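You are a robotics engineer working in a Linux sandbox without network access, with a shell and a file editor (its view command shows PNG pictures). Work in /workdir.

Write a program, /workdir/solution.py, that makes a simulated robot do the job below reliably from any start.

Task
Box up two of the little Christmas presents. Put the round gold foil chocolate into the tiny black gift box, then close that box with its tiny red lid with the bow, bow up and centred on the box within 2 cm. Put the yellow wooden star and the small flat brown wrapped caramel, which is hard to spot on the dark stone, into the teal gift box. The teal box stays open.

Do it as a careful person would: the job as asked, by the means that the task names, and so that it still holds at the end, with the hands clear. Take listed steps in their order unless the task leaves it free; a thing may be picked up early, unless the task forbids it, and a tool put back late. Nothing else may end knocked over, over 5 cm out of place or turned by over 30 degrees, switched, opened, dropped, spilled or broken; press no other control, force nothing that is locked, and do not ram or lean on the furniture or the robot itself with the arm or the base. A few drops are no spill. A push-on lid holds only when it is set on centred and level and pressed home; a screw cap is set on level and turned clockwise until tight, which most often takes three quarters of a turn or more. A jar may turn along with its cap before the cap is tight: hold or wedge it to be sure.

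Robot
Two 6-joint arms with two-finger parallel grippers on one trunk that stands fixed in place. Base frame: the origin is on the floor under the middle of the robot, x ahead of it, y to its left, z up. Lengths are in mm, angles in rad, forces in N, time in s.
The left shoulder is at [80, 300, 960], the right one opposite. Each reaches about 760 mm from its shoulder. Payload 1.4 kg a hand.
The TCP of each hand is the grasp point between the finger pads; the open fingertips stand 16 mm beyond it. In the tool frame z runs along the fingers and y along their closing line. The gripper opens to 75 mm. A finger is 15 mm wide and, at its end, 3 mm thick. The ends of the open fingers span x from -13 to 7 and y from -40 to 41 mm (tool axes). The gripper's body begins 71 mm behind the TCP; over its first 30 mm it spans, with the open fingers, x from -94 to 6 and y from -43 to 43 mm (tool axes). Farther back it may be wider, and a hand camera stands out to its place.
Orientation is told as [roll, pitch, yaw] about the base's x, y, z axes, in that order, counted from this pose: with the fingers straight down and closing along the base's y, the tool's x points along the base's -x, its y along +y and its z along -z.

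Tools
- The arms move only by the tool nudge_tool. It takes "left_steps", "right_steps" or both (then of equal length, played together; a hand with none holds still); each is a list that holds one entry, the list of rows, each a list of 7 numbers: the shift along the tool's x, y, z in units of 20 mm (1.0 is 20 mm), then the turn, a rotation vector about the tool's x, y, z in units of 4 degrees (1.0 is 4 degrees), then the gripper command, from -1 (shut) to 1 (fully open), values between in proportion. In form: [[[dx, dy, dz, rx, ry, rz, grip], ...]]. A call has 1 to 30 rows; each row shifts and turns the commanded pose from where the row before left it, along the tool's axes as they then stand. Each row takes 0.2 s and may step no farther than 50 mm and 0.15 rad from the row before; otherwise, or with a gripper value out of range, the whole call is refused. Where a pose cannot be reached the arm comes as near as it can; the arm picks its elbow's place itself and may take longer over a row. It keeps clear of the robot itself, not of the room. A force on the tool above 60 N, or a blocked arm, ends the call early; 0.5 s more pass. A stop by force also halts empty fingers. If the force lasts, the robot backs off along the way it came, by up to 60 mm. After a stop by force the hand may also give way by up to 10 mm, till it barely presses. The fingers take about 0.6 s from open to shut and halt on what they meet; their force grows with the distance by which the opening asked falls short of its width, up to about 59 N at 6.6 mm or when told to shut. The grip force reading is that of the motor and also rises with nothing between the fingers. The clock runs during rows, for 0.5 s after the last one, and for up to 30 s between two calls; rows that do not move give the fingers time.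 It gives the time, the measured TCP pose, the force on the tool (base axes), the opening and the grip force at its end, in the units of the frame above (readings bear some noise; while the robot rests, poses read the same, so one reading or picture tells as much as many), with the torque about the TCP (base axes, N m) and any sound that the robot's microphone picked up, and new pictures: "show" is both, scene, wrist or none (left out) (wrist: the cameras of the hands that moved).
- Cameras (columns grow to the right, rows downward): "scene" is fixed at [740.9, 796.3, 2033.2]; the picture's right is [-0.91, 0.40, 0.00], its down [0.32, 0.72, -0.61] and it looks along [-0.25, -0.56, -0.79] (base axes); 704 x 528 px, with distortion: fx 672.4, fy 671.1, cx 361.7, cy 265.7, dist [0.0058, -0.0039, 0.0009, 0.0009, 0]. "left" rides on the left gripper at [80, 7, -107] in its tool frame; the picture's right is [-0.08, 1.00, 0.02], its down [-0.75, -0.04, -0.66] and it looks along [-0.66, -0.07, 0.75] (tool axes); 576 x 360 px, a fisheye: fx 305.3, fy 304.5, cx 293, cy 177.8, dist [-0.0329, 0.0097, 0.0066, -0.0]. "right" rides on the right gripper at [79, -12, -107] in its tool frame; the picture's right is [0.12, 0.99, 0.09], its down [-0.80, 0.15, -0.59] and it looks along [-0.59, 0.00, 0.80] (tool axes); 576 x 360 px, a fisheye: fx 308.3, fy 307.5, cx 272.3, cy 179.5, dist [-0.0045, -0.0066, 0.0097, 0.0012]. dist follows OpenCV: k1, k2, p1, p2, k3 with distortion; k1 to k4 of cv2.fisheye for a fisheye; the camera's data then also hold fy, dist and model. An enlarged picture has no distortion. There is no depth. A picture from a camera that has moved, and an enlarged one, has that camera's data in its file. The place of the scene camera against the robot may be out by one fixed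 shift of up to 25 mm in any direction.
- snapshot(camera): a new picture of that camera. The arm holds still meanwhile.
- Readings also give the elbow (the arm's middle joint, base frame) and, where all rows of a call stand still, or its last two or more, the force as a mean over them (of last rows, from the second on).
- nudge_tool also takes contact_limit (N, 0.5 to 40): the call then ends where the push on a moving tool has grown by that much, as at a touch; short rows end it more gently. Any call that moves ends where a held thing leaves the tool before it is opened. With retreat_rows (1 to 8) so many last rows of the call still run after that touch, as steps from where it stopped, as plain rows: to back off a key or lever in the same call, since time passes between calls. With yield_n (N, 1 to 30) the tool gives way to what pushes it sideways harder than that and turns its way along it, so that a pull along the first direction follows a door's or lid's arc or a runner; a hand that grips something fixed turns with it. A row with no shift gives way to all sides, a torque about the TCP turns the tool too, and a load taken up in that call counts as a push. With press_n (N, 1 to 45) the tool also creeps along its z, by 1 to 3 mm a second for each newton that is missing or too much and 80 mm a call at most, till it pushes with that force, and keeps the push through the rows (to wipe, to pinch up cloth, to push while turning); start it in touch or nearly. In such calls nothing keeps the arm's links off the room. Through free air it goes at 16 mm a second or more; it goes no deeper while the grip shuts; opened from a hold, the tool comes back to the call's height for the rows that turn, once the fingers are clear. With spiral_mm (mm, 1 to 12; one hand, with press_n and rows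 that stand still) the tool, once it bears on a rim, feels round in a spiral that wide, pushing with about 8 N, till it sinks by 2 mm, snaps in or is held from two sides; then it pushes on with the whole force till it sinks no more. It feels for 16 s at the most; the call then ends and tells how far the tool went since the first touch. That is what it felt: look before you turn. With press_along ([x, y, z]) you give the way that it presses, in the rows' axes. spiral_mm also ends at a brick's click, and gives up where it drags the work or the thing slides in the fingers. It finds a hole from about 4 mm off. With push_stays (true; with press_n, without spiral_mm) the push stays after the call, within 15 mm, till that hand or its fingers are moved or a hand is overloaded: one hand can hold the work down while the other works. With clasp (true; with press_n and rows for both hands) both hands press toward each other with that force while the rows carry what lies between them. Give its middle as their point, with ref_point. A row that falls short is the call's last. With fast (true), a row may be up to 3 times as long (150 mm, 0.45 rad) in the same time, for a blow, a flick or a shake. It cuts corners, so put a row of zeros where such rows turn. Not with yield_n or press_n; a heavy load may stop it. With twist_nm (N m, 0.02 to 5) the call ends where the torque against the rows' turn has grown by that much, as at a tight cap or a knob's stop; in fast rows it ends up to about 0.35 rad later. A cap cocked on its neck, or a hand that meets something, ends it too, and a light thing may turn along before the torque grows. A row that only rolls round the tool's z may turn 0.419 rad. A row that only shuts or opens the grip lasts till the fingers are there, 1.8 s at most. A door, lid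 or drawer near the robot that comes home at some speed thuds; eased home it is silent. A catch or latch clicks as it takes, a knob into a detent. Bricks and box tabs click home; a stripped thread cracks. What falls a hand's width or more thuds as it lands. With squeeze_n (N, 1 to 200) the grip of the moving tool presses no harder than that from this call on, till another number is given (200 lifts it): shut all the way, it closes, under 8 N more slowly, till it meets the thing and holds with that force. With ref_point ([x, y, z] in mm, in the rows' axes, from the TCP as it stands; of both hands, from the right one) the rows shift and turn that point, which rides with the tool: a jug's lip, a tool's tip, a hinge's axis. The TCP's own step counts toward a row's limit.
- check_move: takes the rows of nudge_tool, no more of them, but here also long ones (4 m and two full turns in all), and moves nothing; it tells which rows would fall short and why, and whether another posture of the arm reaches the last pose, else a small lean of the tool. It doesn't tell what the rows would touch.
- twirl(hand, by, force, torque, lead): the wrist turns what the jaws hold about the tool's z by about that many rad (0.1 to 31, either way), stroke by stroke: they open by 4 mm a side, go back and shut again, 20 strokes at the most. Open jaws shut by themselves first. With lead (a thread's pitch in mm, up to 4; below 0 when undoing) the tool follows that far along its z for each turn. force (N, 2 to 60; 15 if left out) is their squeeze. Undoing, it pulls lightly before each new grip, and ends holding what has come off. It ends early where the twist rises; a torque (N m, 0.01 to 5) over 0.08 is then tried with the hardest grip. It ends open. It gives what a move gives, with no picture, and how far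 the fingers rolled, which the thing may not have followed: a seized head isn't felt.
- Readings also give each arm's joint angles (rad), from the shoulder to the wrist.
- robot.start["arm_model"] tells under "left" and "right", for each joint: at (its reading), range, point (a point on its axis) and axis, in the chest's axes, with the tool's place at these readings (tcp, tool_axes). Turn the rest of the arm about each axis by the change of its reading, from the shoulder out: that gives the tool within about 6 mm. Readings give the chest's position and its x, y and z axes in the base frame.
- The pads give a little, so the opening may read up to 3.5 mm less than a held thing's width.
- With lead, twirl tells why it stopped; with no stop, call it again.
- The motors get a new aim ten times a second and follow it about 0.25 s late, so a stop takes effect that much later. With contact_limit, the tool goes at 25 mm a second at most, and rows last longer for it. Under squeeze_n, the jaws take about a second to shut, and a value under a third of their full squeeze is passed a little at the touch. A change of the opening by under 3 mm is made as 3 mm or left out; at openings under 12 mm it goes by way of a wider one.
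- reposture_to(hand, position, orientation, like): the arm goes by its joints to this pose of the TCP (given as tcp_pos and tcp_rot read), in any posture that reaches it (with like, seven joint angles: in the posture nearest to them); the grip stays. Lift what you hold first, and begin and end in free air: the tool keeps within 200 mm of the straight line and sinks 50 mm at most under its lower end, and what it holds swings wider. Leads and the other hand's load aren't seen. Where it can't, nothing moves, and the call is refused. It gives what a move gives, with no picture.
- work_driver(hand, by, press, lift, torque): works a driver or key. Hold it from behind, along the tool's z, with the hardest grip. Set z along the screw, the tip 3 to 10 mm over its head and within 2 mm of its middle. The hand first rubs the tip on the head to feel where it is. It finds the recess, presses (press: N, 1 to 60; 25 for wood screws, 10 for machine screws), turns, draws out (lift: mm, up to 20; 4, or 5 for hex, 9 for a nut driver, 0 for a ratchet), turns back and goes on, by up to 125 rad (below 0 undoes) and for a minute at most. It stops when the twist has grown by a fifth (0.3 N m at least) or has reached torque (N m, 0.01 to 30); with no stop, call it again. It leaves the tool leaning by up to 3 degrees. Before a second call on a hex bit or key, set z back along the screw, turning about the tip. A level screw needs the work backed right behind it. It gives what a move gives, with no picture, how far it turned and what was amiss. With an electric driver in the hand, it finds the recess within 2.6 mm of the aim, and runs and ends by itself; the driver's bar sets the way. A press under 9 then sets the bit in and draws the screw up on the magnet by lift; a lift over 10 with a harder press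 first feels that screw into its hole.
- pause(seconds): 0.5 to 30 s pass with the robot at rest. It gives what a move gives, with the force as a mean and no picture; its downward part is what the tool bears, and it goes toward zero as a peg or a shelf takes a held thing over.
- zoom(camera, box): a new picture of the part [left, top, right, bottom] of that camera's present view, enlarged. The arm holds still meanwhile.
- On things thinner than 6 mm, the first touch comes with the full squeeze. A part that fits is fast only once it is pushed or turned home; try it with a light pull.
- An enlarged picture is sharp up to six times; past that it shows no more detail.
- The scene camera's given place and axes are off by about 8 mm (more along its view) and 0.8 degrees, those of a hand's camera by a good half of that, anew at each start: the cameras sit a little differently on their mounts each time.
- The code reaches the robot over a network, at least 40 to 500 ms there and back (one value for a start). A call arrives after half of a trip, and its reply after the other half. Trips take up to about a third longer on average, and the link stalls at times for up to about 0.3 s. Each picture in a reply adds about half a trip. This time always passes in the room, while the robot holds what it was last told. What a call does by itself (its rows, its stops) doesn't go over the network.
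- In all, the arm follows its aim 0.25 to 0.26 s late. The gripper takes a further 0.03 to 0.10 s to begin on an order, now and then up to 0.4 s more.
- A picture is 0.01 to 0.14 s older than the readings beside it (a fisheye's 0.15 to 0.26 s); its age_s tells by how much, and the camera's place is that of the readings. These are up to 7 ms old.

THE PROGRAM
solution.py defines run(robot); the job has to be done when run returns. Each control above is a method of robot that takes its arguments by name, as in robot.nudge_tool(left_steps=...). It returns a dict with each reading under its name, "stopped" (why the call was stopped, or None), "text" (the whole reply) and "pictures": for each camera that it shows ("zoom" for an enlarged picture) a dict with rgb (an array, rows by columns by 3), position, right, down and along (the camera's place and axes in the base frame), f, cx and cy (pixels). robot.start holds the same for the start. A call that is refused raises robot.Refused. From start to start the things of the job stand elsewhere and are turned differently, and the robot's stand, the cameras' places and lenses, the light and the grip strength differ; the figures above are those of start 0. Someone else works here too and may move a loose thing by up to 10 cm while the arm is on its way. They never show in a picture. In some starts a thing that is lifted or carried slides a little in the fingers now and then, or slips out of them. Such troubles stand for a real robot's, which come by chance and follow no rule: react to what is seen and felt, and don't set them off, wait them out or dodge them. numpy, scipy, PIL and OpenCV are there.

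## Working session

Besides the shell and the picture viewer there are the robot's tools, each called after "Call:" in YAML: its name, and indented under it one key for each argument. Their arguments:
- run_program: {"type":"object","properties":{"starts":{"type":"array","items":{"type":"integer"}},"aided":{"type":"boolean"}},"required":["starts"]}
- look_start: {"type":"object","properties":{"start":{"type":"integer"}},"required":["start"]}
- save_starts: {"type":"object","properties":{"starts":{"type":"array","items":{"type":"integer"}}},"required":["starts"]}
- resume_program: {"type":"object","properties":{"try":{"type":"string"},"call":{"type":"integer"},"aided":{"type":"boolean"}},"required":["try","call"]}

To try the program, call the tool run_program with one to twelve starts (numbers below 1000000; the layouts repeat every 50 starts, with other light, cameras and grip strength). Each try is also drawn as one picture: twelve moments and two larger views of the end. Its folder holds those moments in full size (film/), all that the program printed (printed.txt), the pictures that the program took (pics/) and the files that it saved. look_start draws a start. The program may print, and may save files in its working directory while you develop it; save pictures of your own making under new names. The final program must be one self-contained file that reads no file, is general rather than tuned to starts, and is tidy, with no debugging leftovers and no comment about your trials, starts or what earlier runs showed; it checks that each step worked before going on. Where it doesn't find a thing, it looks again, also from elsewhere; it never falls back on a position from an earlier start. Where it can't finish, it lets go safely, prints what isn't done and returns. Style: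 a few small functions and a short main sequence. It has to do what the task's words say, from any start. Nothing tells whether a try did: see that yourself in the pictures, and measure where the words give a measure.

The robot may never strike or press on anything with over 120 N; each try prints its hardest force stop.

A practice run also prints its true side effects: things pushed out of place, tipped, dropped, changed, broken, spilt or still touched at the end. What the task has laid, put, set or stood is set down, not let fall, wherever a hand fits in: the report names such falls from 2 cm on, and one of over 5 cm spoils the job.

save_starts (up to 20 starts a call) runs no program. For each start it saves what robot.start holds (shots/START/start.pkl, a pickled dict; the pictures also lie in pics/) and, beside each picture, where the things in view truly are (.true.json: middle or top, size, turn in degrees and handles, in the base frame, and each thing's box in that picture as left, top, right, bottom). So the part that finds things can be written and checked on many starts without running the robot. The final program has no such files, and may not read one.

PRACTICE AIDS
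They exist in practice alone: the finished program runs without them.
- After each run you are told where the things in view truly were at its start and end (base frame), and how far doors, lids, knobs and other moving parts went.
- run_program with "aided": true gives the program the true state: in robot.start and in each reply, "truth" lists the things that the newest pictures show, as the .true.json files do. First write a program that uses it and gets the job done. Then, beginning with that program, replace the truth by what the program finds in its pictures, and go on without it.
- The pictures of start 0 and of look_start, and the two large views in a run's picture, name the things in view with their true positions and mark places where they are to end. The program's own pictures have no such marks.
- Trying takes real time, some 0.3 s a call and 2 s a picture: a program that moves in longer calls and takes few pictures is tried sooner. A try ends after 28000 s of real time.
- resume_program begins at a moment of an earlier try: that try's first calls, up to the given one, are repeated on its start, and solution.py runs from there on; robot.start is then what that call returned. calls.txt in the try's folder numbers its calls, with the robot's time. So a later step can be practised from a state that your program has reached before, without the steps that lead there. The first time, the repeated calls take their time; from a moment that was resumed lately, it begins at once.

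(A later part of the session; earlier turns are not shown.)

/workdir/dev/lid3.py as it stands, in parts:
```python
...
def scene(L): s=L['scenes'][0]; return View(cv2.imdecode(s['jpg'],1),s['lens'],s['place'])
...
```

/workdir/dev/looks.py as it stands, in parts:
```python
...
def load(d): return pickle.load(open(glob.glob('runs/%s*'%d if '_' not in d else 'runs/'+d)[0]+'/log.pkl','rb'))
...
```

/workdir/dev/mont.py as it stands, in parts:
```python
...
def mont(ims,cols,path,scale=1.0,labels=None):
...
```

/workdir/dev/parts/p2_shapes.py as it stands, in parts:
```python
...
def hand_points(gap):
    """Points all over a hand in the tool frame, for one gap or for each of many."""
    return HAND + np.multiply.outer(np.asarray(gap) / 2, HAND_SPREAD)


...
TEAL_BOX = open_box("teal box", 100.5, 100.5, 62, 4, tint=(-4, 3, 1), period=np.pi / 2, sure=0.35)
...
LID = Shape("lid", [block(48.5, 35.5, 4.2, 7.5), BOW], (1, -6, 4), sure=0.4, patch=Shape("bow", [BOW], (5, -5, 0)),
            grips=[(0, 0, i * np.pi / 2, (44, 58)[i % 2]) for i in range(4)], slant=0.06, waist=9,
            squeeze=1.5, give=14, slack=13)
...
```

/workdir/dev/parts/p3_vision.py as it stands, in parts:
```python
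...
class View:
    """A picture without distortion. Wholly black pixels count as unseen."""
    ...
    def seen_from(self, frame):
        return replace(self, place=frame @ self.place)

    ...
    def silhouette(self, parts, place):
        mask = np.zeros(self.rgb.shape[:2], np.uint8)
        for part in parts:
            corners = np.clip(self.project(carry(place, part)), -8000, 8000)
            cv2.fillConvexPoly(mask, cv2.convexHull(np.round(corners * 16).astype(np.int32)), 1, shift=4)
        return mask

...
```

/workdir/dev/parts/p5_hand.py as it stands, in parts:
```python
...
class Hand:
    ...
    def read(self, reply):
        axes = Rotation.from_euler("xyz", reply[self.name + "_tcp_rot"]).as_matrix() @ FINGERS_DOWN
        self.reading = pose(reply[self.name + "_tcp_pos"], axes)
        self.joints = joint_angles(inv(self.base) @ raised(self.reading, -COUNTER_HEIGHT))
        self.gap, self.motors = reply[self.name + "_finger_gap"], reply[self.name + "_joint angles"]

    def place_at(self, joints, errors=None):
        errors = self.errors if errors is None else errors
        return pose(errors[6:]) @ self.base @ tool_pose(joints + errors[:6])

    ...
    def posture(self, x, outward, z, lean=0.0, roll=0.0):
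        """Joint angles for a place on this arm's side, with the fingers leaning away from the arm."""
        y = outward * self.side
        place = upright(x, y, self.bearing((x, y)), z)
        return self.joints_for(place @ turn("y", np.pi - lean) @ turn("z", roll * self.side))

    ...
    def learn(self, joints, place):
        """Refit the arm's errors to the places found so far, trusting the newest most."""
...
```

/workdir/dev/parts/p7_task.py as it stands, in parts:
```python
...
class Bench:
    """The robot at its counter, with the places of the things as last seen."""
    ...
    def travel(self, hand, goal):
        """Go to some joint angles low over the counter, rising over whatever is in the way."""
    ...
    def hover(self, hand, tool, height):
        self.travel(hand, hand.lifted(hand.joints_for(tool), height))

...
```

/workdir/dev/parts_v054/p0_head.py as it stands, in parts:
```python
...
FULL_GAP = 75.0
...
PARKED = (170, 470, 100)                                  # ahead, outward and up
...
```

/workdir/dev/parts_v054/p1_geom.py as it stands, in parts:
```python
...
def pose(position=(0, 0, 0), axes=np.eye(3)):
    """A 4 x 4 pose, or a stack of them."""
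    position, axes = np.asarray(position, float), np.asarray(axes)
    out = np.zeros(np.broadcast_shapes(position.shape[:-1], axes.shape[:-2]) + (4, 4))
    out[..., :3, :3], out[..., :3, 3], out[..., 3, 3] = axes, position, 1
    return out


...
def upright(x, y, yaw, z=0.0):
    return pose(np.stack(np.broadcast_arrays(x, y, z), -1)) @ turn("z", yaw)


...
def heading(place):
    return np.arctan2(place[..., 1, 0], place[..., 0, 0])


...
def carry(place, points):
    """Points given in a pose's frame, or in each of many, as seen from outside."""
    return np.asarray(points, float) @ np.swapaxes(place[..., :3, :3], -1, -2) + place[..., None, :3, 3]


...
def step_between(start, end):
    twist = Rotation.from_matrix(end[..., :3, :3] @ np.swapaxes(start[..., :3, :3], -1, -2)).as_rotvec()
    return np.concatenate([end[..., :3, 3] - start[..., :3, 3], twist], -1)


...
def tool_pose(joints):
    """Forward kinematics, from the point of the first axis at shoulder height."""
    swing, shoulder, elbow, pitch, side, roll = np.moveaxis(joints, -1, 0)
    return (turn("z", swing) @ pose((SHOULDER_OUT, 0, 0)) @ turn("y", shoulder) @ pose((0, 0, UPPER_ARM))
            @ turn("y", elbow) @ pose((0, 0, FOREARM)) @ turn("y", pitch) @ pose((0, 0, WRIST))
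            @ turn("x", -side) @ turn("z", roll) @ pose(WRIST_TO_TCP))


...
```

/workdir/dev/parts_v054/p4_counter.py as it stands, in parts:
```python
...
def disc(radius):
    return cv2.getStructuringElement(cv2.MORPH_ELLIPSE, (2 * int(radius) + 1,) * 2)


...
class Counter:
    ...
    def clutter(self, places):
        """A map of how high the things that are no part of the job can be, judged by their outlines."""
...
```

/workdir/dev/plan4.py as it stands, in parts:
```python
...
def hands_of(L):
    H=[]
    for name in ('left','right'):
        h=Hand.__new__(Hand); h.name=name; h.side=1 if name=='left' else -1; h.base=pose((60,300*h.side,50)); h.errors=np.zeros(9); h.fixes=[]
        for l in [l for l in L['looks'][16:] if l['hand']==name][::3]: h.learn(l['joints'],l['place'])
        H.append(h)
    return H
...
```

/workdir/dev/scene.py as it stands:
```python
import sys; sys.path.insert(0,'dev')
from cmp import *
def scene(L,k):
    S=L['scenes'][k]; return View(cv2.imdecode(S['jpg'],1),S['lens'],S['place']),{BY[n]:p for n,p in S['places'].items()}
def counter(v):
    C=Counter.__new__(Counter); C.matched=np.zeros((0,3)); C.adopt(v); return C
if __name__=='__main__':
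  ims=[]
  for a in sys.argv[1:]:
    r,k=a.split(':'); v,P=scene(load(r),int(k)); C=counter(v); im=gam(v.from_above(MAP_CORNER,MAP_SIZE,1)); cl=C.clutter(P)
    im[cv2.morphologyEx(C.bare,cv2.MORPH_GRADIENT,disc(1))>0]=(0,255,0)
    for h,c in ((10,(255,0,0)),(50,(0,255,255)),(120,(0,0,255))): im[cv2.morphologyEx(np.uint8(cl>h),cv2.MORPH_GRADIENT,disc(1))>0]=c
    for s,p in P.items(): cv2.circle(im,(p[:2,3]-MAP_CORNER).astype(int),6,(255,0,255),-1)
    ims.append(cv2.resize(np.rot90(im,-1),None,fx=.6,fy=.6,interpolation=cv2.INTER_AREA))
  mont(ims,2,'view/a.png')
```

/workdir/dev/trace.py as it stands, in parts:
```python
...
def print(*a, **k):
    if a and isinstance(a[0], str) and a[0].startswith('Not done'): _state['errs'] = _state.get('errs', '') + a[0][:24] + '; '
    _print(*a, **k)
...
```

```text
                                                                                                                                                                                                                                                                                                                                                                                                                                                                                                                                                                                                                                                                                                                                                                                                                                                                                                                                                                                                                                                                                                                                                                                                                                                                                                                                                                                                                                                                                                                                                                                                                                           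                                                                                                                                                                                                                                                                                                                                                                                                                                                                                                                                                                                                                                                                                                                                                                                                                                                                                                                                real 470 s cpu 61 mb 269

start 101: the program ran to its end; ended at 489 s after 286 calls; force stops 0; side effects: none; picture: runs/059_start101/film.png
truly, at the start (base frame, mm): foil chocolate middle [714.0, -298.0, 925.0], turned -177.0 degrees; small gift box middle [603.0, -65.0, 930.0], turned 114.0 degrees; lid with a bow middle [659.0, -400.0, 926.0], turned -34.0 degrees; wooden star middle [569.0, 319.0, 924.0], turned 111.0 degrees; gift box middle [696.0, 118.0, 947.0], turned 14.0 degrees; wrapped caramel middle [525.0, 126.0, 926.0], turned -39.0 degrees; front packing tape middle [793.0, -362.0, 1001.0], turned -84.0 degrees; mug middle [738.0, 307.0, 965.0], turned -148.0 degrees; marker pen middle [831.0, -159.0, 925.0], turned -94.0 degrees
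truly, at the end (base frame, mm): foil chocolate middle [603.0, -66.0, 929.0], turned -174.0 degrees; small gift box middle [604.0, -65.0, 930.0], turned 113.0 degrees; lid with a bow middle [602.0, -66.0, 951.0], turned -67.0 degrees; wooden star middle [694.0, 116.0, 928.0], turned 141.0 degrees; gift box middle [696.0, 118.0, 947.0], turned 14.0 degrees; wrapped caramel middle [697.0, 119.0, 946.0], turned -90.0 degrees
truly, parts that move: top kitchen chest drawer slides from 0 (shut) to 585 (open) mm: 0 at the start, 0 to 0 on the way, 0 at the end; second kitchen chest drawer slides from 0 (shut) to 585 (open) mm: 0 at the start, 0 to 0 on the way, 0 at the end
                                                                                                                                                                                                                                                                                                                                                                                                                                                                                                                                                                                                                                                                                                                                                                                                                                                                                                                                                                                                                                                                                                                                                                                                                                                                                                                                                                                                                                                                                                                                                                                                                                                                                                                                                                                       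                                                                                                                                                                                                                                                                                                                                                                                                                                                                                                                                                                                                                                                                                                                                                                                    real 716 s cpu 94 mb 275

start 154: the program ran to its end; ended at 334 s after 213 calls; force stops 0; side effects: none; picture: runs/059_start154/film.png
truly, at the start (base frame, mm): foil chocolate middle [404.0, -180.0, 920.0], turned -55.0 degrees; small gift box middle [521.0, -283.0, 925.0], turned -154.0 degrees; lid with a bow middle [587.0, -178.0, 921.0], turned 49.0 degrees; wooden star middle [511.0, 327.0, 920.0], turned 117.0 degrees; gift box middle [603.0, 95.0, 943.0], turned -172.0 degrees; wrapped caramel middle [414.0, 141.0, 921.0], turned 5.0 degrees; front packing tape middle [648.0, -336.0, 997.0], turned -88.0 degrees; marker pen middle [699.0, -136.0, 920.0], turned -98.0 degrees; top kitchen chest drawer middle [648.0, -39.0, 779.0], slid to 0.0 (shut 0.0, open 585.0); box lid middle [559.0, -657.0, 933.0], turned -116.0 degrees; mug middle [733.0, 335.0, 961.0], turned -88.0 degrees
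truly, at the end (base frame, mm): small gift box middle [521.0, -283.0, 925.0], turned -154.0 degrees; lid with a bow middle [521.0, -283.0, 946.0], turned 26.0 degrees; wooden star middle [586.0, 100.0, 924.0], turned 63.0 degrees; gift box middle [603.0, 95.0, 943.0], turned -172.0 degrees; wrapped caramel middle [604.0, 91.0, 941.0], turned 78.0 degrees; box lid middle [559.0, -657.0, 933.0], turned -116.0 degrees
truly, parts that move: top kitchen chest drawer slides from 0 (shut) to 585 (open) mm: 0 at the start, 0 to 0 on the way, 0 at the end; second kitchen chest drawer slides from 0 (shut) to 585 (open) mm: 0 at the start, 0 to 0 on the way, 0 at the end; filter tap handle turns from 0 (shut) to 90 (open) degrees: -0 at the start, -0 to -0 on the way, -0 at the end
                                                                                                                                                                                                                                                                                                                                                                                                                                                                                                                                                                                                                                                                                                                                                                                                                                                                                                                                                                                                                                                                                                                                                                                                                                                                                                                                                                                                                                                                                                                                                                                                                                                                            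                                                                                                                                                                                                                                                                                                                                                                                                                                                                                                                                                                                                                                                                                                                                                                                                                                                                                               real 517 s cpu 64 mb 262

start 157: the program ran to its end; ended at 291 s after 227 calls; force stops 0; side effects: none; picture: runs/059_start157/film.png
truly, at the start (base frame, mm): foil chocolate middle [616.0, -69.0, 924.0], turned 41.0 degrees; small gift box middle [501.0, -324.0, 929.0], turned 143.0 degrees; lid with a bow middle [650.0, -211.0, 925.0], turned 91.0 degrees; wooden star middle [530.0, 306.0, 923.0], turned 0.0 degrees; gift box middle [692.0, 225.0, 946.0], turned 83.0 degrees; wrapped caramel middle [529.0, 182.0, 925.0], turned -102.0 degrees; box lid middle [530.0, -560.0, 936.0], turned -71.0 degrees; teaspoon middle [841.0, 220.0, 919.0], turned 171.0 degrees; front packing tape middle [717.0, -249.0, 1000.0], turned -93.0 degrees; top kitchen chest drawer middle [745.0, 47.0, 783.0], slid to 0.0 (shut 0.0, open 585.0)
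truly, at the end (base frame, mm): foil chocolate middle [501.0, -322.0, 928.0], turned 61.0 degrees; small gift box middle [500.0, -324.0, 929.0], turned 142.0 degrees; lid with a bow middle [501.0, -323.0, 950.0], turned 142.0 degrees; gift box middle [694.0, 225.0, 946.0], turned 83.0 degrees; wrapped caramel middle [692.0, 225.0, 945.0], turned -83.0 degrees; box lid middle [530.0, -560.0, 936.0], turned -71.0 degrees
truly, parts that move: top kitchen chest drawer slides from 0 (shut) to 585 (open) mm: 0 at the start, 0 to 0 on the way, 0 at the end; second kitchen chest drawer slides from 0 (shut) to 585 (open) mm: 0 at the start, 0 to 0 on the way, 0 at the end
                                                                                                                                                                                                                                                                                                                                                                                                                                                                                                                                                                                                                                                                                                                                                                                                                                                                                                                                                                                                                                                                                                                                                                                                                                                                                                                                                                                                                                                                                                                                                                                                                                                                                                                                                                                         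                                                                                                                                                                                                                                                                                                                                                                                                                                                                                                                                                                                                                                                                                                                                                                                  real 458 s cpu 56 mb 265

start 160: the program ran to its end; ended at 484 s after 249 calls; force stops 0; side effects: none; picture: runs/059_start160/film.png
truly, at the start (base frame, mm): foil chocolate middle [496.0, 6.0, 920.0], turned 29.0 degrees; small gift box middle [625.0, -299.0, 925.0], turned -151.0 degrees; lid with a bow middle [593.0, -217.0, 921.0], turned -66.0 degrees; wooden star middle [507.0, 322.0, 919.0], turned 68.0 degrees; gift box middle [566.0, 180.0, 942.0], turned -145.0 degrees; wrapped caramel middle [569.0, -49.0, 921.0], turned -173.0 degrees; mug middle [756.0, 273.0, 960.0], turned -107.0 degrees; front packing tape middle [720.0, -318.0, 996.0], turned -91.0 degrees
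truly, at the end (base frame, mm): foil chocolate middle [624.0, -299.0, 924.0], turned -24.0 degrees; small gift box middle [625.0, -297.0, 925.0], turned -148.0 degrees; lid with a bow middle [627.0, -298.0, 948.0], turned -148.0 degrees; wooden star middle [562.0, 190.0, 923.0], turned 61.0 degrees; gift box middle [566.0, 181.0, 942.0], turned -145.0 degrees; wrapped caramel middle [576.0, 170.0, 941.0], turned 148.0 degrees; box lid middle [553.0, -714.0, 932.0], turned -51.0 degrees
truly, parts that move: top kitchen chest drawer slides from 0 (shut) to 585 (open) mm: 0 at the start, 0 to 0 on the way, 0 at the end; second kitchen chest drawer slides from 0 (shut) to 585 (open) mm: 0 at the start, 0 to 0 on the way, 0 at the end
                                                                                                                                                                                                                                                                                                                                                                                                                                                                                                                                                                                                                                                                                                                                                                                                                                                                                                                                                                                                                                                                                                                                                                                                                                                                                                                                                                                                                                                                                                                                                                                                                                                                                                                     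                                                                                                                                                                                                                                                                                                                                                                                                                                                                                                                                                                                                                                                                                                                                                                                                                                                     real 695 s cpu 106 mb 267

start 161: the program ran to its end; ended at 428 s after 251 calls; force stops 0; side effects: none; picture: runs/059_start161/film.png
truly, at the start (base frame, mm): foil chocolate middle [604.0, 6.0, 924.0], turned -18.0 degrees; small gift box middle [499.0, -344.0, 928.0], turned 40.0 degrees; lid with a bow middle [668.0, -138.0, 925.0], turned -103.0 degrees; wooden star middle [521.0, 373.0, 923.0], turned -172.0 degrees; gift box middle [588.0, 244.0, 946.0], turned 57.0 degrees; wrapped caramel middle [478.0, 51.0, 924.0], turned 162.0 degrees; front packing tape middle [711.0, -298.0, 1000.0], turned -91.0 degrees
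truly, at the end (base frame, mm): foil chocolate middle [500.0, -345.0, 928.0], turned -103.0 degrees; small gift box middle [500.0, -344.0, 928.0], turned 41.0 degrees; lid with a bow middle [501.0, -343.0, 952.0], turned -138.0 degrees; wooden star middle [586.0, 249.0, 927.0], turned -161.0 degrees; gift box middle [590.0, 248.0, 946.0], turned 60.0 degrees; wrapped caramel middle [602.0, 245.0, 944.0], turned 125.0 degrees; box lid middle [548.0, -677.0, 936.0], turned -119.0 degrees
truly, parts that move: top kitchen chest drawer slides from 0 (shut) to 585 (open) mm: 0 at the start, 0 to 0 on the way, 0 at the end; second kitchen chest drawer slides from 0 (shut) to 585 (open) mm: 0 at the start, 0 to 0 on the way, 0 at the end
                                                                                                                                                                                                                                                                                                                                                                                                                                                                                                                                                                                                                                                                                                                                                                                                                                                                                                                                                                                                                                                                                                                                                                                                                                                                                                                                                                                                                                                                                                                                                                                                                                                                                                                     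                                                                                                                                                                                                                                                                                                                                                                                                                                                                                                                                                                                                                                                                                                                                                                                                               #193 the caramel is not where it was;  real 583 s cpu 64 mb 276

start 163: the program ran to its end; ended at 379 s after 265 calls; force stops 0; side effects: none; picture: runs/059_start163/film.png
truly, at the start (base frame, mm): foil chocolate middle [555.0, -206.0, 919.0], turned 67.0 degrees; small gift box middle [657.0, -79.0, 923.0], turned -124.0 degrees; lid with a bow middle [519.0, -402.0, 920.0], turned 146.0 degrees; wooden star middle [547.0, 307.0, 918.0], turned -6.0 degrees; gift box middle [702.0, 64.0, 941.0], turned -2.0 degrees; wrapped caramel middle [533.0, -57.0, 919.0], turned -19.0 degrees; front packing tape middle [739.0, -322.0, 995.0], turned -90.0 degrees; box lid middle [539.0, -692.0, 931.0], turned -95.0 degrees; marker pen middle [798.0, -124.0, 919.0], turned -100.0 degrees
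truly, at the end (base frame, mm): foil chocolate middle [662.0, -79.0, 923.0], turned 111.0 degrees; small gift box middle [661.0, -82.0, 923.0], turned -120.0 degrees; lid with a bow middle [660.0, -82.0, 944.0], turned -120.0 degrees; gift box middle [701.0, 63.0, 941.0], turned -2.0 degrees; wrapped caramel middle [700.0, 66.0, 939.0], turned -60.0 degrees; box lid middle [539.0, -692.0, 931.0], turned -95.0 degrees
truly, parts that move: top kitchen chest drawer slides from 0 (shut) to 585 (open) mm: 0 at the start, 0 to 0 on the way, 0 at the end; second kitchen chest drawer slides from 0 (shut) to 585 (open) mm: 0 at the start, 0 to 0 on the way, 0 at the end
                                                                                                                                                                                                                                                                                                                                                                                                                                                                                                                                                                                                                                                                                                                                                                                                                                                                                                                                                                                                                                                                                                                                                                                                                                                                                                                                                                                                                                                                                                                                                                                                                                                                                                                                                                                           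                                                                                                                                                                                                                                                                                                                                                                                                                                                                                                                                                                                                                                                                                                                                                                                real 547 s cpu 62 mb 266

start 166: the program ran to its end; ended at 531 s after 314 calls; force stops 0; side effects: present teal was pushed out of place; picture: runs/059_start166/film.png
truly, at the start (base frame, mm): foil chocolate middle [617.0, -149.0, 927.0], turned -132.0 degrees; small gift box middle [546.0, -246.0, 932.0], turned 140.0 degrees; lid with a bow middle [495.0, 305.0, 928.0], turned 43.0 degrees; wooden star middle [452.0, -309.0, 927.0], turned 68.0 degrees; gift box middle [633.0, 166.0, 950.0], turned 23.0 degrees; wrapped caramel middle [465.0, 84.0, 928.0], turned 142.0 degrees; front packing tape middle [643.0, -311.0, 1004.0], turned -97.0 degrees; marker pen middle [723.0, -121.0, 927.0], turned -107.0 degrees
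truly, at the end (base frame, mm): foil chocolate middle [547.0, -246.0, 931.0], turned -87.0 degrees; small gift box middle [546.0, -246.0, 932.0], turned 140.0 degrees; lid with a bow middle [546.0, -246.0, 953.0], turned -40.0 degrees; wooden star middle [574.0, 177.0, 931.0], turned 66.0 degrees; gift box middle [582.0, 173.0, 950.0], turned 13.0 degrees; wrapped caramel middle [578.0, 177.0, 948.0], turned 75.0 degrees; box lid middle [500.0, -665.0, 940.0], turned -71.0 degrees
truly, parts that move: top kitchen chest drawer slides from 0 (shut) to 585 (open) mm: 0 at the start, 0 to 0 on the way, 0 at the end; second kitchen chest drawer slides from 0 (shut) to 585 (open) mm: 0 at the start, 0 to 0 on the way, 0 at the end
                                                                                                                                                                                                                                                                                                                                                                                                                                                                                                                                                                                                                                                                                                                                                                                                                                                                                                                                                                                                                                                                                                                                                                                                                                                                                                                                                                                                                                                                                                                                                                                                                                                                                                                          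                                                                                                                                                                                                                                                                                                                                                                                                                                                                                                                                                                                                                                                                                                                                                                                                                                                real 780 s cpu 118 mb 296

start 167: the program ran to its end; ended at 482 s after 342 calls; force stops 0; side effects: none; picture: runs/059_start167/film.png
truly, at the start (base frame, mm): foil chocolate middle [587.0, -144.0, 919.0], turned -49.0 degrees; small gift box middle [479.0, -389.0, 924.0], turned -130.0 degrees; lid with a bow middle [413.0, 328.0, 920.0], turned -63.0 degrees; wooden star middle [401.0, -53.0, 918.0], turned 109.0 degrees; gift box middle [589.0, 223.0, 941.0], turned -158.0 degrees; wrapped caramel middle [403.0, 238.0, 920.0], turned 86.0 degrees; front packing tape middle [630.0, -270.0, 995.0], turned -88.0 degrees; box lid middle [489.0, -658.0, 931.0], turned -127.0 degrees; marker pen middle [682.0, -70.0, 919.0], turned -98.0 degrees; mug middle [653.0, 403.0, 959.0], turned -144.0 degrees
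truly, at the end (base frame, mm): foil chocolate middle [430.0, -408.0, 923.0], turned -26.0 degrees; small gift box middle [427.0, -407.0, 924.0], turned -129.0 degrees; lid with a bow middle [429.0, -408.0, 947.0], turned -132.0 degrees; wooden star middle [590.0, 218.0, 922.0], turned 34.0 degrees; gift box middle [590.0, 221.0, 941.0], turned -158.0 degrees; wrapped caramel middle [586.0, 222.0, 940.0], turned 87.0 degrees; box lid middle [489.0, -658.0, 931.0], turned -127.0 degrees
truly, parts that move: top kitchen chest drawer slides from 0 (shut) to 585 (open) mm: 0 at the start, 0 to 0 on the way, 0 at the end; second kitchen chest drawer slides from 0 (shut) to 585 (open) mm: 0 at the start, 0 to 0 on the way, 0 at the end
                                                                                                                                                                                                                                                                                                                                                                                                                                                                                                                                                                                                                                                                                                                                                                                                                                                                                                                                                                                                                                                                                                                                                                                                                                                                                                                                                                                                                                                                                                                                                                                                                                                                                                                     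                                                                                                                                                                                                                                                                                                                                                                                                                                                                                                                                                                                                                                                                                                                                                                         #72 the black box is not where it was; #249 the star has left the fingers;  real 703 s cpu 100 mb 285

start 170: the program ran to its end; ended at 468 s after 278 calls; force stops 0; side effects: none; picture: runs/059_start170/film.png
truly, at the start (base frame, mm): foil chocolate middle [496.0, -60.0, 925.0], turned -135.0 degrees; small gift box middle [535.0, -9.0, 930.0], turned -25.0 degrees; lid with a bow middle [593.0, -253.0, 926.0], turned -25.0 degrees; wooden star middle [475.0, 308.0, 924.0], turned -132.0 degrees; gift box middle [615.0, 156.0, 947.0], turned -16.0 degrees; wrapped caramel middle [467.0, 49.0, 926.0], turned 157.0 degrees; front packing tape middle [632.0, -336.0, 1001.0], turned -96.0 degrees; mug middle [717.0, 262.0, 965.0], turned -87.0 degrees; marker pen middle [713.0, -146.0, 925.0], turned -106.0 degrees; top kitchen chest drawer middle [677.0, -42.0, 784.0], slid to 0.0 (shut 0.0, open 585.0)
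truly, at the end (base frame, mm): foil chocolate middle [535.0, -8.0, 929.0], turned -146.0 degrees; small gift box middle [535.0, -9.0, 930.0], turned -25.0 degrees; lid with a bow middle [534.0, -9.0, 953.0], turned -27.0 degrees; wooden star middle [616.0, 154.0, 928.0], turned -131.0 degrees; gift box middle [615.0, 156.0, 947.0], turned -16.0 degrees; wrapped caramel middle [613.0, 154.0, 946.0], turned 122.0 degrees; box lid middle [409.0, -658.0, 937.0], turned -108.0 degrees
truly, parts that move: top kitchen chest drawer slides from 0 (shut) to 585 (open) mm: 0 at the start, 0 to 0 on the way, 0 at the end; second kitchen chest drawer slides from 0 (shut) to 585 (open) mm: 0 at the start, 0 to 0 on the way, 0 at the end
                                                                                                                                                                                                                                                                                                                                                                                                                                                                                                                                                                                                                                                                                                                                                                                                                                                                                                                                                                                                                                                                                                                                                                                                                                                                                                                                                                                                                                                                                                                                                                                                                                                                                                                          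                                                                                                                                                                                                                                                                                                                                                                                                                                                                                                                                                                                                                                                                                                                                                                                              #71 the chocolate is creeping out of the fingers;  real 675 s cpu 98 mb 271
```

```bash
cd /workdir; cp -r dev/parts dev/parts_v059; grep -n "stock \|plan_move\|^#\|best_seat" runs/059_start166/printed.txt | cut -c1-130 | tail -50
```

```text
34:#81 touch_down . right [524.7 -253.9 33.3 y-130 t35]
35:#85 release . right 5 53.2
37:#89 take_stock .
44:  stock teal box[614.3 160.4 0.0 y23 t0] star[436.3 -314.3 0.0 y14 t0] lid[476.9 299.8 0.0 y43 t0] black box[527.8 -250.1 0.0 y
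45:    plan_move (left right) . . lid black box . -> (left [0.0 5.1 20.2 y90 t28] 58 [465.0 -15.0 0.0 y41 t0])
46:#100 pick . left lid [0.0 5.1 20.2 y90 t28] 58
53:#108 touch_down . left [473.2 303.6 20.2 y133 t28]
59:#116 stage . left [465.0 -15.0 0.0 y41 t0]
66:#122 touch_down . left [461.6 -11.2 20.4 y131 t28]
67:#125 release . left 15 45
69:#130 take_stock .
76:  stock teal box[564.1 167.2 0.0 y13 t0] star[436.3 -314.3 0.0 y14 t0] lid[464.6 -14.9 0.0 y43 t0] black box[528.1 -250.0 0.0 y
77:    plan_move (left right) . . lid black box . -> (right [-5.1 0.0 20.2 y180 t28] 44 None)
78:#141 pick . right lid [-5.1 0.0 20.2 y180 t28] 44
85:#150 touch_down . right [460.7 -18.3 20.2 y-138 t28]
91:#157 seat . right black box
92:    best_seat . right black box -> [-0.0 -0.0 27.0 y180 t0]
96:    best_seat . right black box -> [-0.0 -0.0 27.0 y180 t0]
108:#169 touch_down . right [524.5 -246.9 47.9 y142 t28]
109:#171 release . right 13 39
112:#177 take_stock .
118:  stock teal box[564.3 167.2 0.0 y13 t0] star[436.3 -314.1 0.0 y14 t0] lid*[527.6 -248.2 27.0 y-44 t0] black box[528.9 -249.6 
119:    plan_move (left right) . . star teal box . -> (right [-32.0 0.0 20.3 y180 t20] 44 [470.0 -20.0 0.0 y-1 t0])
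120:#188 pick . right star [-32.0 0.0 20.3 y180 t20] 44
126:#194 touch_down . right [405.3 -321.8 20.3 y-166 t20]
130:#202 stage . right [470.0 -20.0 0.0 y-1 t0]
134:#208 touch_down . right [437.6 -18.9 20.1 y178 t21]
135:#210 release . right 15 45
137:#215 take_stock .
144:  stock teal box[564.1 167.4 0.0 y13 t0] star[471.0 -19.5 0.0 y-2 t0] lid*[528.1 -249.0 27.0 y-46 t0] black box[528.9 -249.9 0
145:    plan_move (left right) . . star teal box . -> (left [20.2 -14.7 19.8 y144 t35] 44 None)
146:#226 pick . left star [20.2 -14.7 19.8 y144 t35] 44
152:#233 touch_down . left [490.9 -34.8 19.8 y142 t35]
156:#242 seat . left teal box
157:    best_seat . left teal box -> [-4.4 2.3 19.3 y1 t14]
160:    best_seat . left teal box -> [-4.4 2.3 19.3 y1 t14]
165:#251 touch_down . left [577.1 160.9 43.3 y156 t49]
166:#255 release . left 5 92
168:#260 take_stock .
174:  stock teal box[564.1 167.3 0.0 y13 t0] star*[559.9 169.0 0.0 y15 t0] lid*[528.5 -249.1 27.0 y-44 t0] black box[527.9 -250.7 
175:    plan_move (left right) . . caramel teal box . -> (left [-6.0 0.0 19.8 y180 t35] 26 None)
176:#271 pick . left caramel [-6.0 0.0 19.8 y180 t35] 26
182:#280 touch_down . left [445.1 80.2 19.8 y-144 t35]
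186:#288 seat . left teal box
187:    best_seat . left teal box -> [-0.0 0.0 24.8 y-45 t0]
190:    best_seat . left teal box -> [-0.0 0.0 24.8 y-45 t0]
194:#294 touch_down . left [558.4 170.9 43.5 y148 t35]
195:#298 release . left 5 77.2
197:#303 take_stock .
203:  stock teal box[564.4 167.1 0.0 y13 t0] star*[559.9 169.0 0.0 y15 t0] lid*[527.1 -247.2 27.0 y-45 t0] black box[529.0 -249.0 
```

```bash
cd /workdir && sed -n 44,76p runs/059_start166/printed.txt | grep -v search | cut -c1-170; sed -n 100,132p runs/059_start166/calls.txt | tr '\n' ';' | cut -c1-1200; cat dev/raw.py; python dev/scene.py 059_start166:1 059_start166:2; cp view/a.png view/b.png
```

```text
  stock teal box[614.3 160.4 0.0 y23 t0] star[436.3 -314.3 0.0 y14 t0] lid[476.9 299.8 0.0 y43 t0] black box[527.8 -250.1 0.0 y140 t0] chocolate*[527.9 -249.4 0.0 y51 t0]
    plan_move (left right) . . lid black box . -> (left [0.0 5.1 20.2 y90 t28] 58 [465.0 -15.0 0.0 y41 t0])
#100 pick . left lid [0.0 5.1 20.2 y90 t28] 58
      look24 [463.4 308.3 80.1 y131 t33] reg 60 [-2.9  0.9  2.1]
    confirm lid () wrist 0.62
      look25 [475.5 303.3 67.6 y130 t33] reg 62 [-0.3  0.2 -0.7]
      look26 [476.8 302.5 56.6 y130 t32] reg 55 [ 0.4 -0.5  0. ]
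      look27 [472.3 302.1 46.7 y131 t31] reg 43 [-0.3  0.4  0.2]
    confirm lid () wrist 0.60
#108 touch_down . left [473.2 303.6 20.2 y133 t28]
      look28 [472.3 302.7 20.4 y132 t28] reg 17 [-1.6 -0.6  1.3]
    grip 0.0 -> gap 53.3 force 1.5 [472.2 302.2 20.3 y132 t28]
    grip 53.3 -> gap 53.3 force 0.9 [472.3 302.4 20.4 y132 t28]
      area [ 1.3 -0.2] 843
      look29 [475.3 302.0 47.3 y131 t31] reg 44 [ 1.9 -1.  -1.3]
#116 stage . left [465.0 -15.0 0.0 y41 t0]
      area [ 1.3 -0.2] 687
      look30 [468.5 -6.4 62.4 y130 t32] reg 98 [ 7.8  3.4 -3.6]
      area [ 1.3 -0.2] 611
      look31 [459.1 -10.5 39.5 y130 t30] reg 65 [-3.  -0.5  0.3]
      area [ 1.3 -0.2] 621
      look32 [460.5 -11.2 39.9 y131 t30] reg 70 [ 0.7 -0.1 -0.3]
#122 touch_down . left [461.6 -11.2 20.4 y131 t28]
#125 release . left 15 45
    grip 73.0 -> gap 73.3 force 0.0 [461.6 -11.6 20.0 y131 t28]
#130 take_stock .
  stock teal box[564.1 167.2 0.0 y13 t0] star[436.3 -314.3 0.0 y14 t0] lid[464.6 -14.9 0.0 y43 t0] black box[528.1 -250.0 0.0 y140 t0] chocolate*[527.9 -249.4 0.0 y51 t0]
100 170.5 s zoom;101 183.1 s nudge_tool;102 183.4 s zoom;103 185.6 s nudge_tool;104 185.9 s zoom;105 188.0 s nudge_tool;106 188.3 s zoom;107 190.2 s nudge_tool;108 190.5 s zoom;109 192.4 s nudge_tool;110 193.6 s nudge_tool;111 194.9 s nudge_tool;112 195.2 s zoom;113 197.7 s nudge_tool;114 199.3 s nudge_tool;115 201.3 s nudge_tool;116 201.6 s zoom;117 207.1 s nudge_tool;118 207.4 s zoom;119 209.5 s nudge_tool;120 209.8 s zoom;121 211.4 s nudge_tool;122 211.7 s zoom;123 213.6 s nudge_tool;124 214.8 s nudge_tool;125 216.0 s nudge_tool;126 217.2 s nudge_tool;127 219.4 s nudge_tool;128 226.4 s nudge_tool;129 229.0 s nudge_tool;130 230.0 s reposture_to;131 230.3 s zoom;132 230.8 s zoom;
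import sys; sys.path.insert(0,'dev')
from scene import *
L=load(sys.argv[1])
ims=[cv2.resize(gam(cv2.imdecode(L['looks'][int(i)]['jpg'],1)),None,fx=.6,fy=.6,interpolation=cv2.INTER_AREA) for i in sys.argv[2:]]
mont(ims,3,'view/a.png')
```

View /workdir/view/b.png

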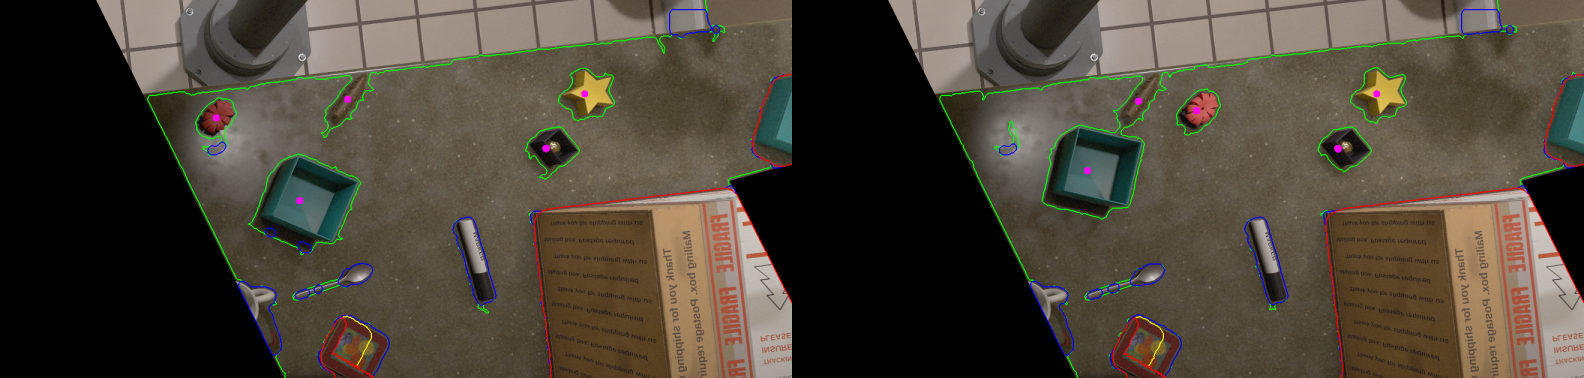

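```bash
cd /workdir && cat > dev/box.py <<'E'
import sys; sys.path.insert(0,'dev')
from scene import *
L=load(sys.argv[1]); ims=[]
for i in sys.argv[2:]:
    l=L['looks'][int(i)]; v=View(cv2.imdecode(l['jpg'],1),l['lens'],l['eye']).seen_from(l['place']); im=gam(v.rgb).copy()
    for n,p in l['places'].items():
        m=v.silhouette(BY[n].parts,p); im[cv2.morphologyEx(m,cv2.MORPH_GRADIENT,disc(1))>0]=(0,255,0)
    ims.append(cv2.resize(im,None,fx=.5,fy=.5,interpolation=cv2.INTER_AREA))
mont(ims,4,'view/a.png')
E
python dev/box.py 059_start166 24 25 27 28 29 30 31 32; ls runs/059_start166/film
```

```text
00_0s.png
01_21s.png
02_43s.png
03_62s.png
04_118s.png
05_151s.png
06_194s.png
07_249s.png
08_292s.png
09_364s.png
10_475s.png
11_531s.png
```

View /workdir/view/a.png

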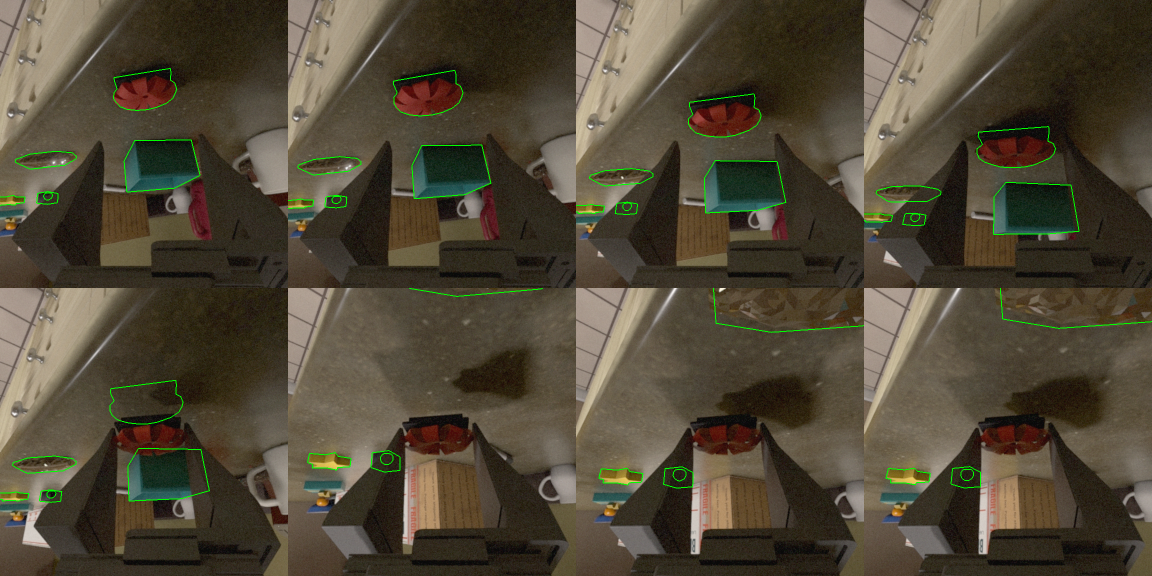

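```bash
cd /workdir && cat > /tmp/path.py <<'E'
import sys; sys.path.insert(0,'dev')
from plan4 import *
np.set_printoptions(precision=2,suppress=True,linewidth=200)
L=load('059_start166'); h=hands_of(L)[0]
for i in (27,29,30,32): h.learn(L['looks'][i]['joints'],L['looks'][i]['place'])
v,P=scene(L,1); C=counter(v)
B=Bench.__new__(Bench); B.places=P; B.clutter=C.clutter(P)
def follow(path,stride=0):
    for j in path[::2]:
        p=h.place_at(j); pts=carry(inv(P[TEAL_BOX])@p,hand_points(73)); d=norm(np.maximum(abs(pts-(0,0,31))-(50,50,31),0),axis=1)
        print(j,p[:3,3].round(),'yaw %.0f'%np.degrees(heading(p)),'dist %.0f'%d.min(),hand_points(73)[d.argmin()].round())
h.follow=follow
h.joints=L['looks'][29]['joints']; h.load=LID; h.hold=L['looks'][29]['hold']; B.travel(h,L['looks'][30]['joints'])
print(); h.joints=L['looks'][30]['joints']; h.load=None; B.travel(h,h.posture(*PARKED))
E
python /tmp/path.py; cp solution.py /tmp/sol_traced.py; cat > solution.py <<'E'
def run(robot):
    robot.snapshot(camera="scene")
E
```

```text
[ 0.08  0.46  1.08  1.3  -0.36  0.81] [477. 305.  52.] yaw 131 dist 116 [-36. -48. -16.]
[ 0.01  0.49  1.03  1.3  -0.33  0.74] [486. 274.  54.] yaw 130 dist 93 [-30. -46. -10.]
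[-0.07  0.53  0.97  1.3  -0.3   0.67] [493. 242.  54.] yaw 130 dist 69 [-27.  45.  -7.]
[-0.14  0.48  0.92  1.31 -0.28  0.61] [494. 209.  96.] yaw 128 dist 50 [-5. 39. 16.]
[-0.22  0.51  0.86  1.31 -0.25  0.54] [496. 174.  98.] yaw 128 dist 33 [ 6. 39. 16.]
[-0.29  0.55  0.81  1.31 -0.22  0.47] [495. 139.  98.] yaw 128 dist 36 [ 6. 39. 16.]
[-0.37  0.63  0.75  1.32 -0.19  0.4 ] [494. 102.  75.] yaw 129 dist 42 [-8. 40. 13.]
[-0.44  0.7   0.7   1.32 -0.16  0.34] [489.  65.  56.] yaw 130 dist 57 [-24.  44.  -4.]
[-0.52  0.75  0.64  1.32 -0.13  0.27] [480.  29.  47.] yaw 130 dist 79 [  6.  63. -46.]
[-0.59  0.76  0.59  1.33 -0.1   0.2 ] [466.  -7.  63.] yaw 130 dist 109 [  6.  60. -41.]

[-0.59  0.76  0.59  1.33 -0.1   0.2 ] [466.  -7.  63.] yaw 130 dist 109 [  6.  60. -41.]
[-0.51  0.73  0.63  1.35 -0.09  0.18] [477.  37.  60.] yaw 136 dist 79 [-36.  48. -16.]
[-0.43  0.69  0.68  1.38 -0.09  0.16] [482.  82.  65.] yaw 142 dist 57 [-24.  44.  -4.]
[-0.35  0.65  0.72  1.41 -0.08  0.14] [483. 125.  67.] yaw 149 dist 41 [-21.  43.  -0.]
[-0.26  0.61  0.77  1.43 -0.07  0.12] [480. 168.  68.] yaw 155 dist 37 [-21.  43.  -0.]
[-0.18  0.58  0.81  1.46 -0.07  0.11] [474. 208.  67.] yaw 161 dist 71 [-24.  44.  -4.]
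[-0.1   0.54  0.86  1.49 -0.06  0.09] [463. 247.  70.] yaw 167 dist 79 [-30. -46. -10.]
[-0.02  0.51  0.9   1.51 -0.05  0.07] [449. 284.  70.] yaw 173 dist 95 [-68. -60. -41.]
[ 0.06  0.48  0.95  1.54 -0.05  0.05] [431. 318.  69.] yaw 179 dist 116 [-84. -64. -49.]
[ 0.15  0.46  0.99  1.57 -0.04  0.03] [412. 349.  63.] yaw -175 dist 139 [-94. -66. -54.]
[ 0.23  0.48  1.04  1.59 -0.03  0.01] [390. 377.  47.] yaw -169 dist 165 [-94. -66. -54.]
[ 0.31  0.45  1.08  1.62 -0.03 -0.01] [366. 401.  47.] yaw -164 dist 201 [-94. -66. -54.]
[ 0.39  0.42  1.13  1.64 -0.02 -0.03] [340. 423.  46.] yaw -158 dist 237 [-94. -66. -54.]
[ 0.47  0.4   1.17  1.67 -0.01 -0.05] [313. 440.  46.] yaw -152 dist 273 [-94. -66. -54.]
[ 0.56  0.37  1.22  1.7  -0.   -0.07] [286. 455.  45.] yaw -146 dist 307 [-94. -66. -54.]
[ 0.64  0.35  1.26  1.72  0.   -0.09] [258. 465.  44.] yaw -140 dist 340 [  6. -66. -54.]
[ 0.72  0.34  1.31  1.75  0.01 -0.11] [230. 473.  43.] yaw -134 dist 364 [  6. -66. -54.]
[ 0.8   0.17  1.35  1.78  0.02 -0.13] [200. 474.  78.] yaw -129 dist 392 [  6. -66. -54.]
[ 0.89  0.03  1.4   1.8   0.02 -0.15] [170. 470. 100.] yaw -123 dist 416 [  6. -66. -54.]
```

Call:
resume_program:
  try: "059_start166"
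  call: 127

```text
start 166: the program ran to its end; ended at 220 s after 1 calls; force stops 0; side effects: present teal was pushed out of place; picture: runs/060_start166/film.png
truly, at the start (base frame, mm): foil chocolate middle [617.0, -149.0, 927.0], turned -132.0 degrees; small gift box middle [546.0, -246.0, 932.0], turned 140.0 degrees; lid with a bow middle [495.0, 305.0, 928.0], turned 43.0 degrees; wooden star middle [452.0, -309.0, 927.0], turned 68.0 degrees; gift box middle [633.0, 166.0, 950.0], turned 23.0 degrees; wrapped caramel middle [465.0, 84.0, 928.0], turned 142.0 degrees; front packing tape middle [643.0, -311.0, 1004.0], turned -97.0 degrees; marker pen middle [723.0, -121.0, 927.0], turned -107.0 degrees
truly, at the end (base frame, mm): foil chocolate middle [547.0, -246.0, 931.0], turned -87.0 degrees; small gift box middle [546.0, -246.0, 932.0], turned 140.0 degrees; lid with a bow middle [482.0, -10.0, 928.0], turned 42.0 degrees; wooden star middle [452.0, -309.0, 927.0], turned 68.0 degrees; gift box middle [573.0, 154.0, 950.0], turned 24.0 degrees; wrapped caramel middle [465.0, 84.0, 928.0], turned 142.0 degrees; marker pen middle [723.0, -121.0, 927.0], turned -107.0 degrees; top kitchen chest drawer middle [688.0, -17.0, 787.0], slid to 0.0 (shut 0.0, open 585.0); teaspoon middle [770.0, 114.0, 923.0], turned -112.0 degrees; marker cap middle [773.0, -137.0, 927.0], turned -107.0 degrees; front packing tape middle [643.0, -311.0, 1004.0], turned -97.0 degrees; box lid middle [500.0, -665.0, 940.0], turned -71.0 degrees; second kitchen chest drawer middle [688.0, -17.0, 643.0], slid to 0.0 (shut 0.0, open 585.0); fruit coaster middle [882.0, 76.0, 920.0], turned -61.0 degrees; brown parcel end middle [795.0, -301.0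, 1004.0], turned -97.0 degrees; mug middle [792.0, 289.0, 968.0], turned -104.0 degrees
truly, parts that move: top kitchen chest drawer slides from 0 (shut) to 585 (open) mm: 0 at the start, 0 to 0 on the way, 0 at the end; second kitchen chest drawer slides from 0 (shut) to 585 (open) mm: 0 at the start, 0 to 0 on the way, 0 at the end
```

```bash
cd /workdir; cat > /tmp/rows.py <<'E'
import sys; sys.path.insert(0,'dev')
from plan4 import *
L=load('059_start166'); h=hands_of(L)[0]
for i in (24,27,29): h.learn(L['looks'][i]['joints'],L['looks'][i]['place'])
v,P=scene(L,1); C=counter(v)
B=Bench.__new__(Bench); B.places=P; B.clutter=C.clutter(P)
def send(aims):
    tools = tool_pose(np.vstack([h.aim, aims]))
    rows = [[*step[:3] / 20, *np.degrees(step[3:]) / 4, 2 * 53.3 / FULL_GAP - 1] for step in step_between(pose(), inv(tools[:-1]) @ tools[1:])]
    open('solution.py','w').write('ROWS=%r\n'%np.round(rows,4).tolist()+'''
def run(robot):
    def show(r):
        print([round(x) for x in r['left_tcp_pos']],[(t['middle'],t.get('turn')) for t in r.get('truth',[]) if t['name']=='gift box'])
    show(robot.start)
    for i in range(0,len(ROWS),2): show(robot.nudge_tool(left_steps=[ROWS[i:i+2]],show='scene'))
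''')
h.send=send; h.aim=h.joints=L['looks'][29]['joints']; h.load=LID; h.hold=L['looks'][29]['hold']
B.hover(h,upright(465,-15,np.radians(41))@inv(h.hold),40)
E
python /tmp/rows.py; head -c 300 solution.py
```

```text
ROWS=[[-0.0797, -0.0053, -0.1622, -0.0851, -0.081, 0.0445, 0.4213], [-0.6586, -0.3908, 0.2929, -0.0042, 0.0711, 0.0504, 0.4213], [-0.6452, -0.423, 0.309, 0.0011, 0.071, 0.0442, 0.4213], [-0.6507, -0.4568, 0.2828, -0.0134, 0.0489, 0.0483, 0.4213], [-1.0331, -0.5268, -0.581, -0.3846, -0.434, 0.2325, 0
```

Call:
resume_program:
  try: "059_start166"
  call: 116
  aided: true

```text
start 166: the program crashed; ended at 202 s after 0 calls; force stops 0; side effects: ring box lid is still touched; picture: runs/061_start166/film.png
truly, at the start (base frame, mm): foil chocolate middle [617.0, -149.0, 927.0], turned -132.0 degrees; small gift box middle [546.0, -246.0, 932.0], turned 140.0 degrees; lid with a bow middle [495.0, 305.0, 928.0], turned 43.0 degrees; wooden star middle [452.0, -309.0, 927.0], turned 68.0 degrees; gift box middle [633.0, 166.0, 950.0], turned 23.0 degrees; wrapped caramel middle [465.0, 84.0, 928.0], turned 142.0 degrees; front packing tape middle [643.0, -311.0, 1004.0], turned -97.0 degrees; marker pen middle [723.0, -121.0, 927.0], turned -107.0 degrees
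truly, at the end (base frame, mm): foil chocolate middle [547.0, -246.0, 931.0], turned -87.0 degrees; small gift box middle [546.0, -246.0, 932.0], turned 140.0 degrees; lid with a bow middle [496.0, 304.0, 956.0], turned 43.0 degrees; wooden star middle [452.0, -309.0, 927.0], turned 68.0 degrees; gift box middle [633.0, 166.0, 950.0], turned 23.0 degrees; wrapped caramel middle [465.0, 84.0, 928.0], turned 142.0 degrees; mug middle [792.0, 289.0, 968.0], turned -104.0 degrees; teaspoon middle [770.0, 114.0, 923.0], turned -112.0 degrees; box lid middle [500.0, -665.0, 940.0], turned -71.0 degrees; ribbon middle [882.0, 227.0, 920.0]; top kitchen chest drawer middle [688.0, -17.0, 787.0], slid to 0.0 (shut 0.0, open 585.0); plastic cup middle [818.0, 555.0, 814.0], turned -53.0 degrees
truly, parts that move: top kitchen chest drawer slides from 0 (shut) to 585 (open) mm: 0 at the start, 0 to 0 on the way, 0 at the end; second kitchen chest drawer slides from 0 (shut) to 585 (open) mm: 0 at the start, 0 to 0 on the way, 0 at the end
Traceback (most recent call last):
  File "solution.py", line 6, in run
    show(robot.start)
    ~~~~^^^^^^^^^^^^^
  File "solution.py", line 5, in show
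    print([round(x) for x in r['left_tcp_pos']],[(t['middle'],t.get('turn')) for t in r.get('truth',[]) if t['name']=='gift box'])
                                                  ~^^^^^^^^^^
KeyError: 'middle'
```

```bash
cd /workdir && f=$(ls shots/*/pics/*scene*.true.json shots/*/*.true.json 2>/dev/null | head -1); python -c "
import json,sys; d=json.load(open('$f')); print(str(d)[:400])"; python - <<'E'
s=open('/workdir/solution.py').read()
s=s.replace("(t['middle'],t.get('turn'))","[v for k,v in t.items() if 'mid' in k or 'turn' in k or 'pos' in k or 'yaw' in k or 'cent' in k]")
open('/workdir/solution.py','w').write(s)
E
```

```text
{'time_s': 0.0, 'things': [{'name': 'foil chocolate', 'centre': [480.0, -80.0, 916.0], 'size': [23.0, 24.0, 18.0], 'yaw': 161.0, 'tilt': 0, 'foot_top_z': [907.0, 924.0], 'box': [306, 247, 316, 257]}, {'name': 'small gift box', 'centre': [488.0, -278.0, 920.0], 'size': [48.0, 34.0, 27.0], 'yaw': 175.0, 'tilt': 0, 'foot_top_z': [907.0, 934.0], 'box': [264, 178, 289, 201]}, {'name': 'lid with a bow',
```

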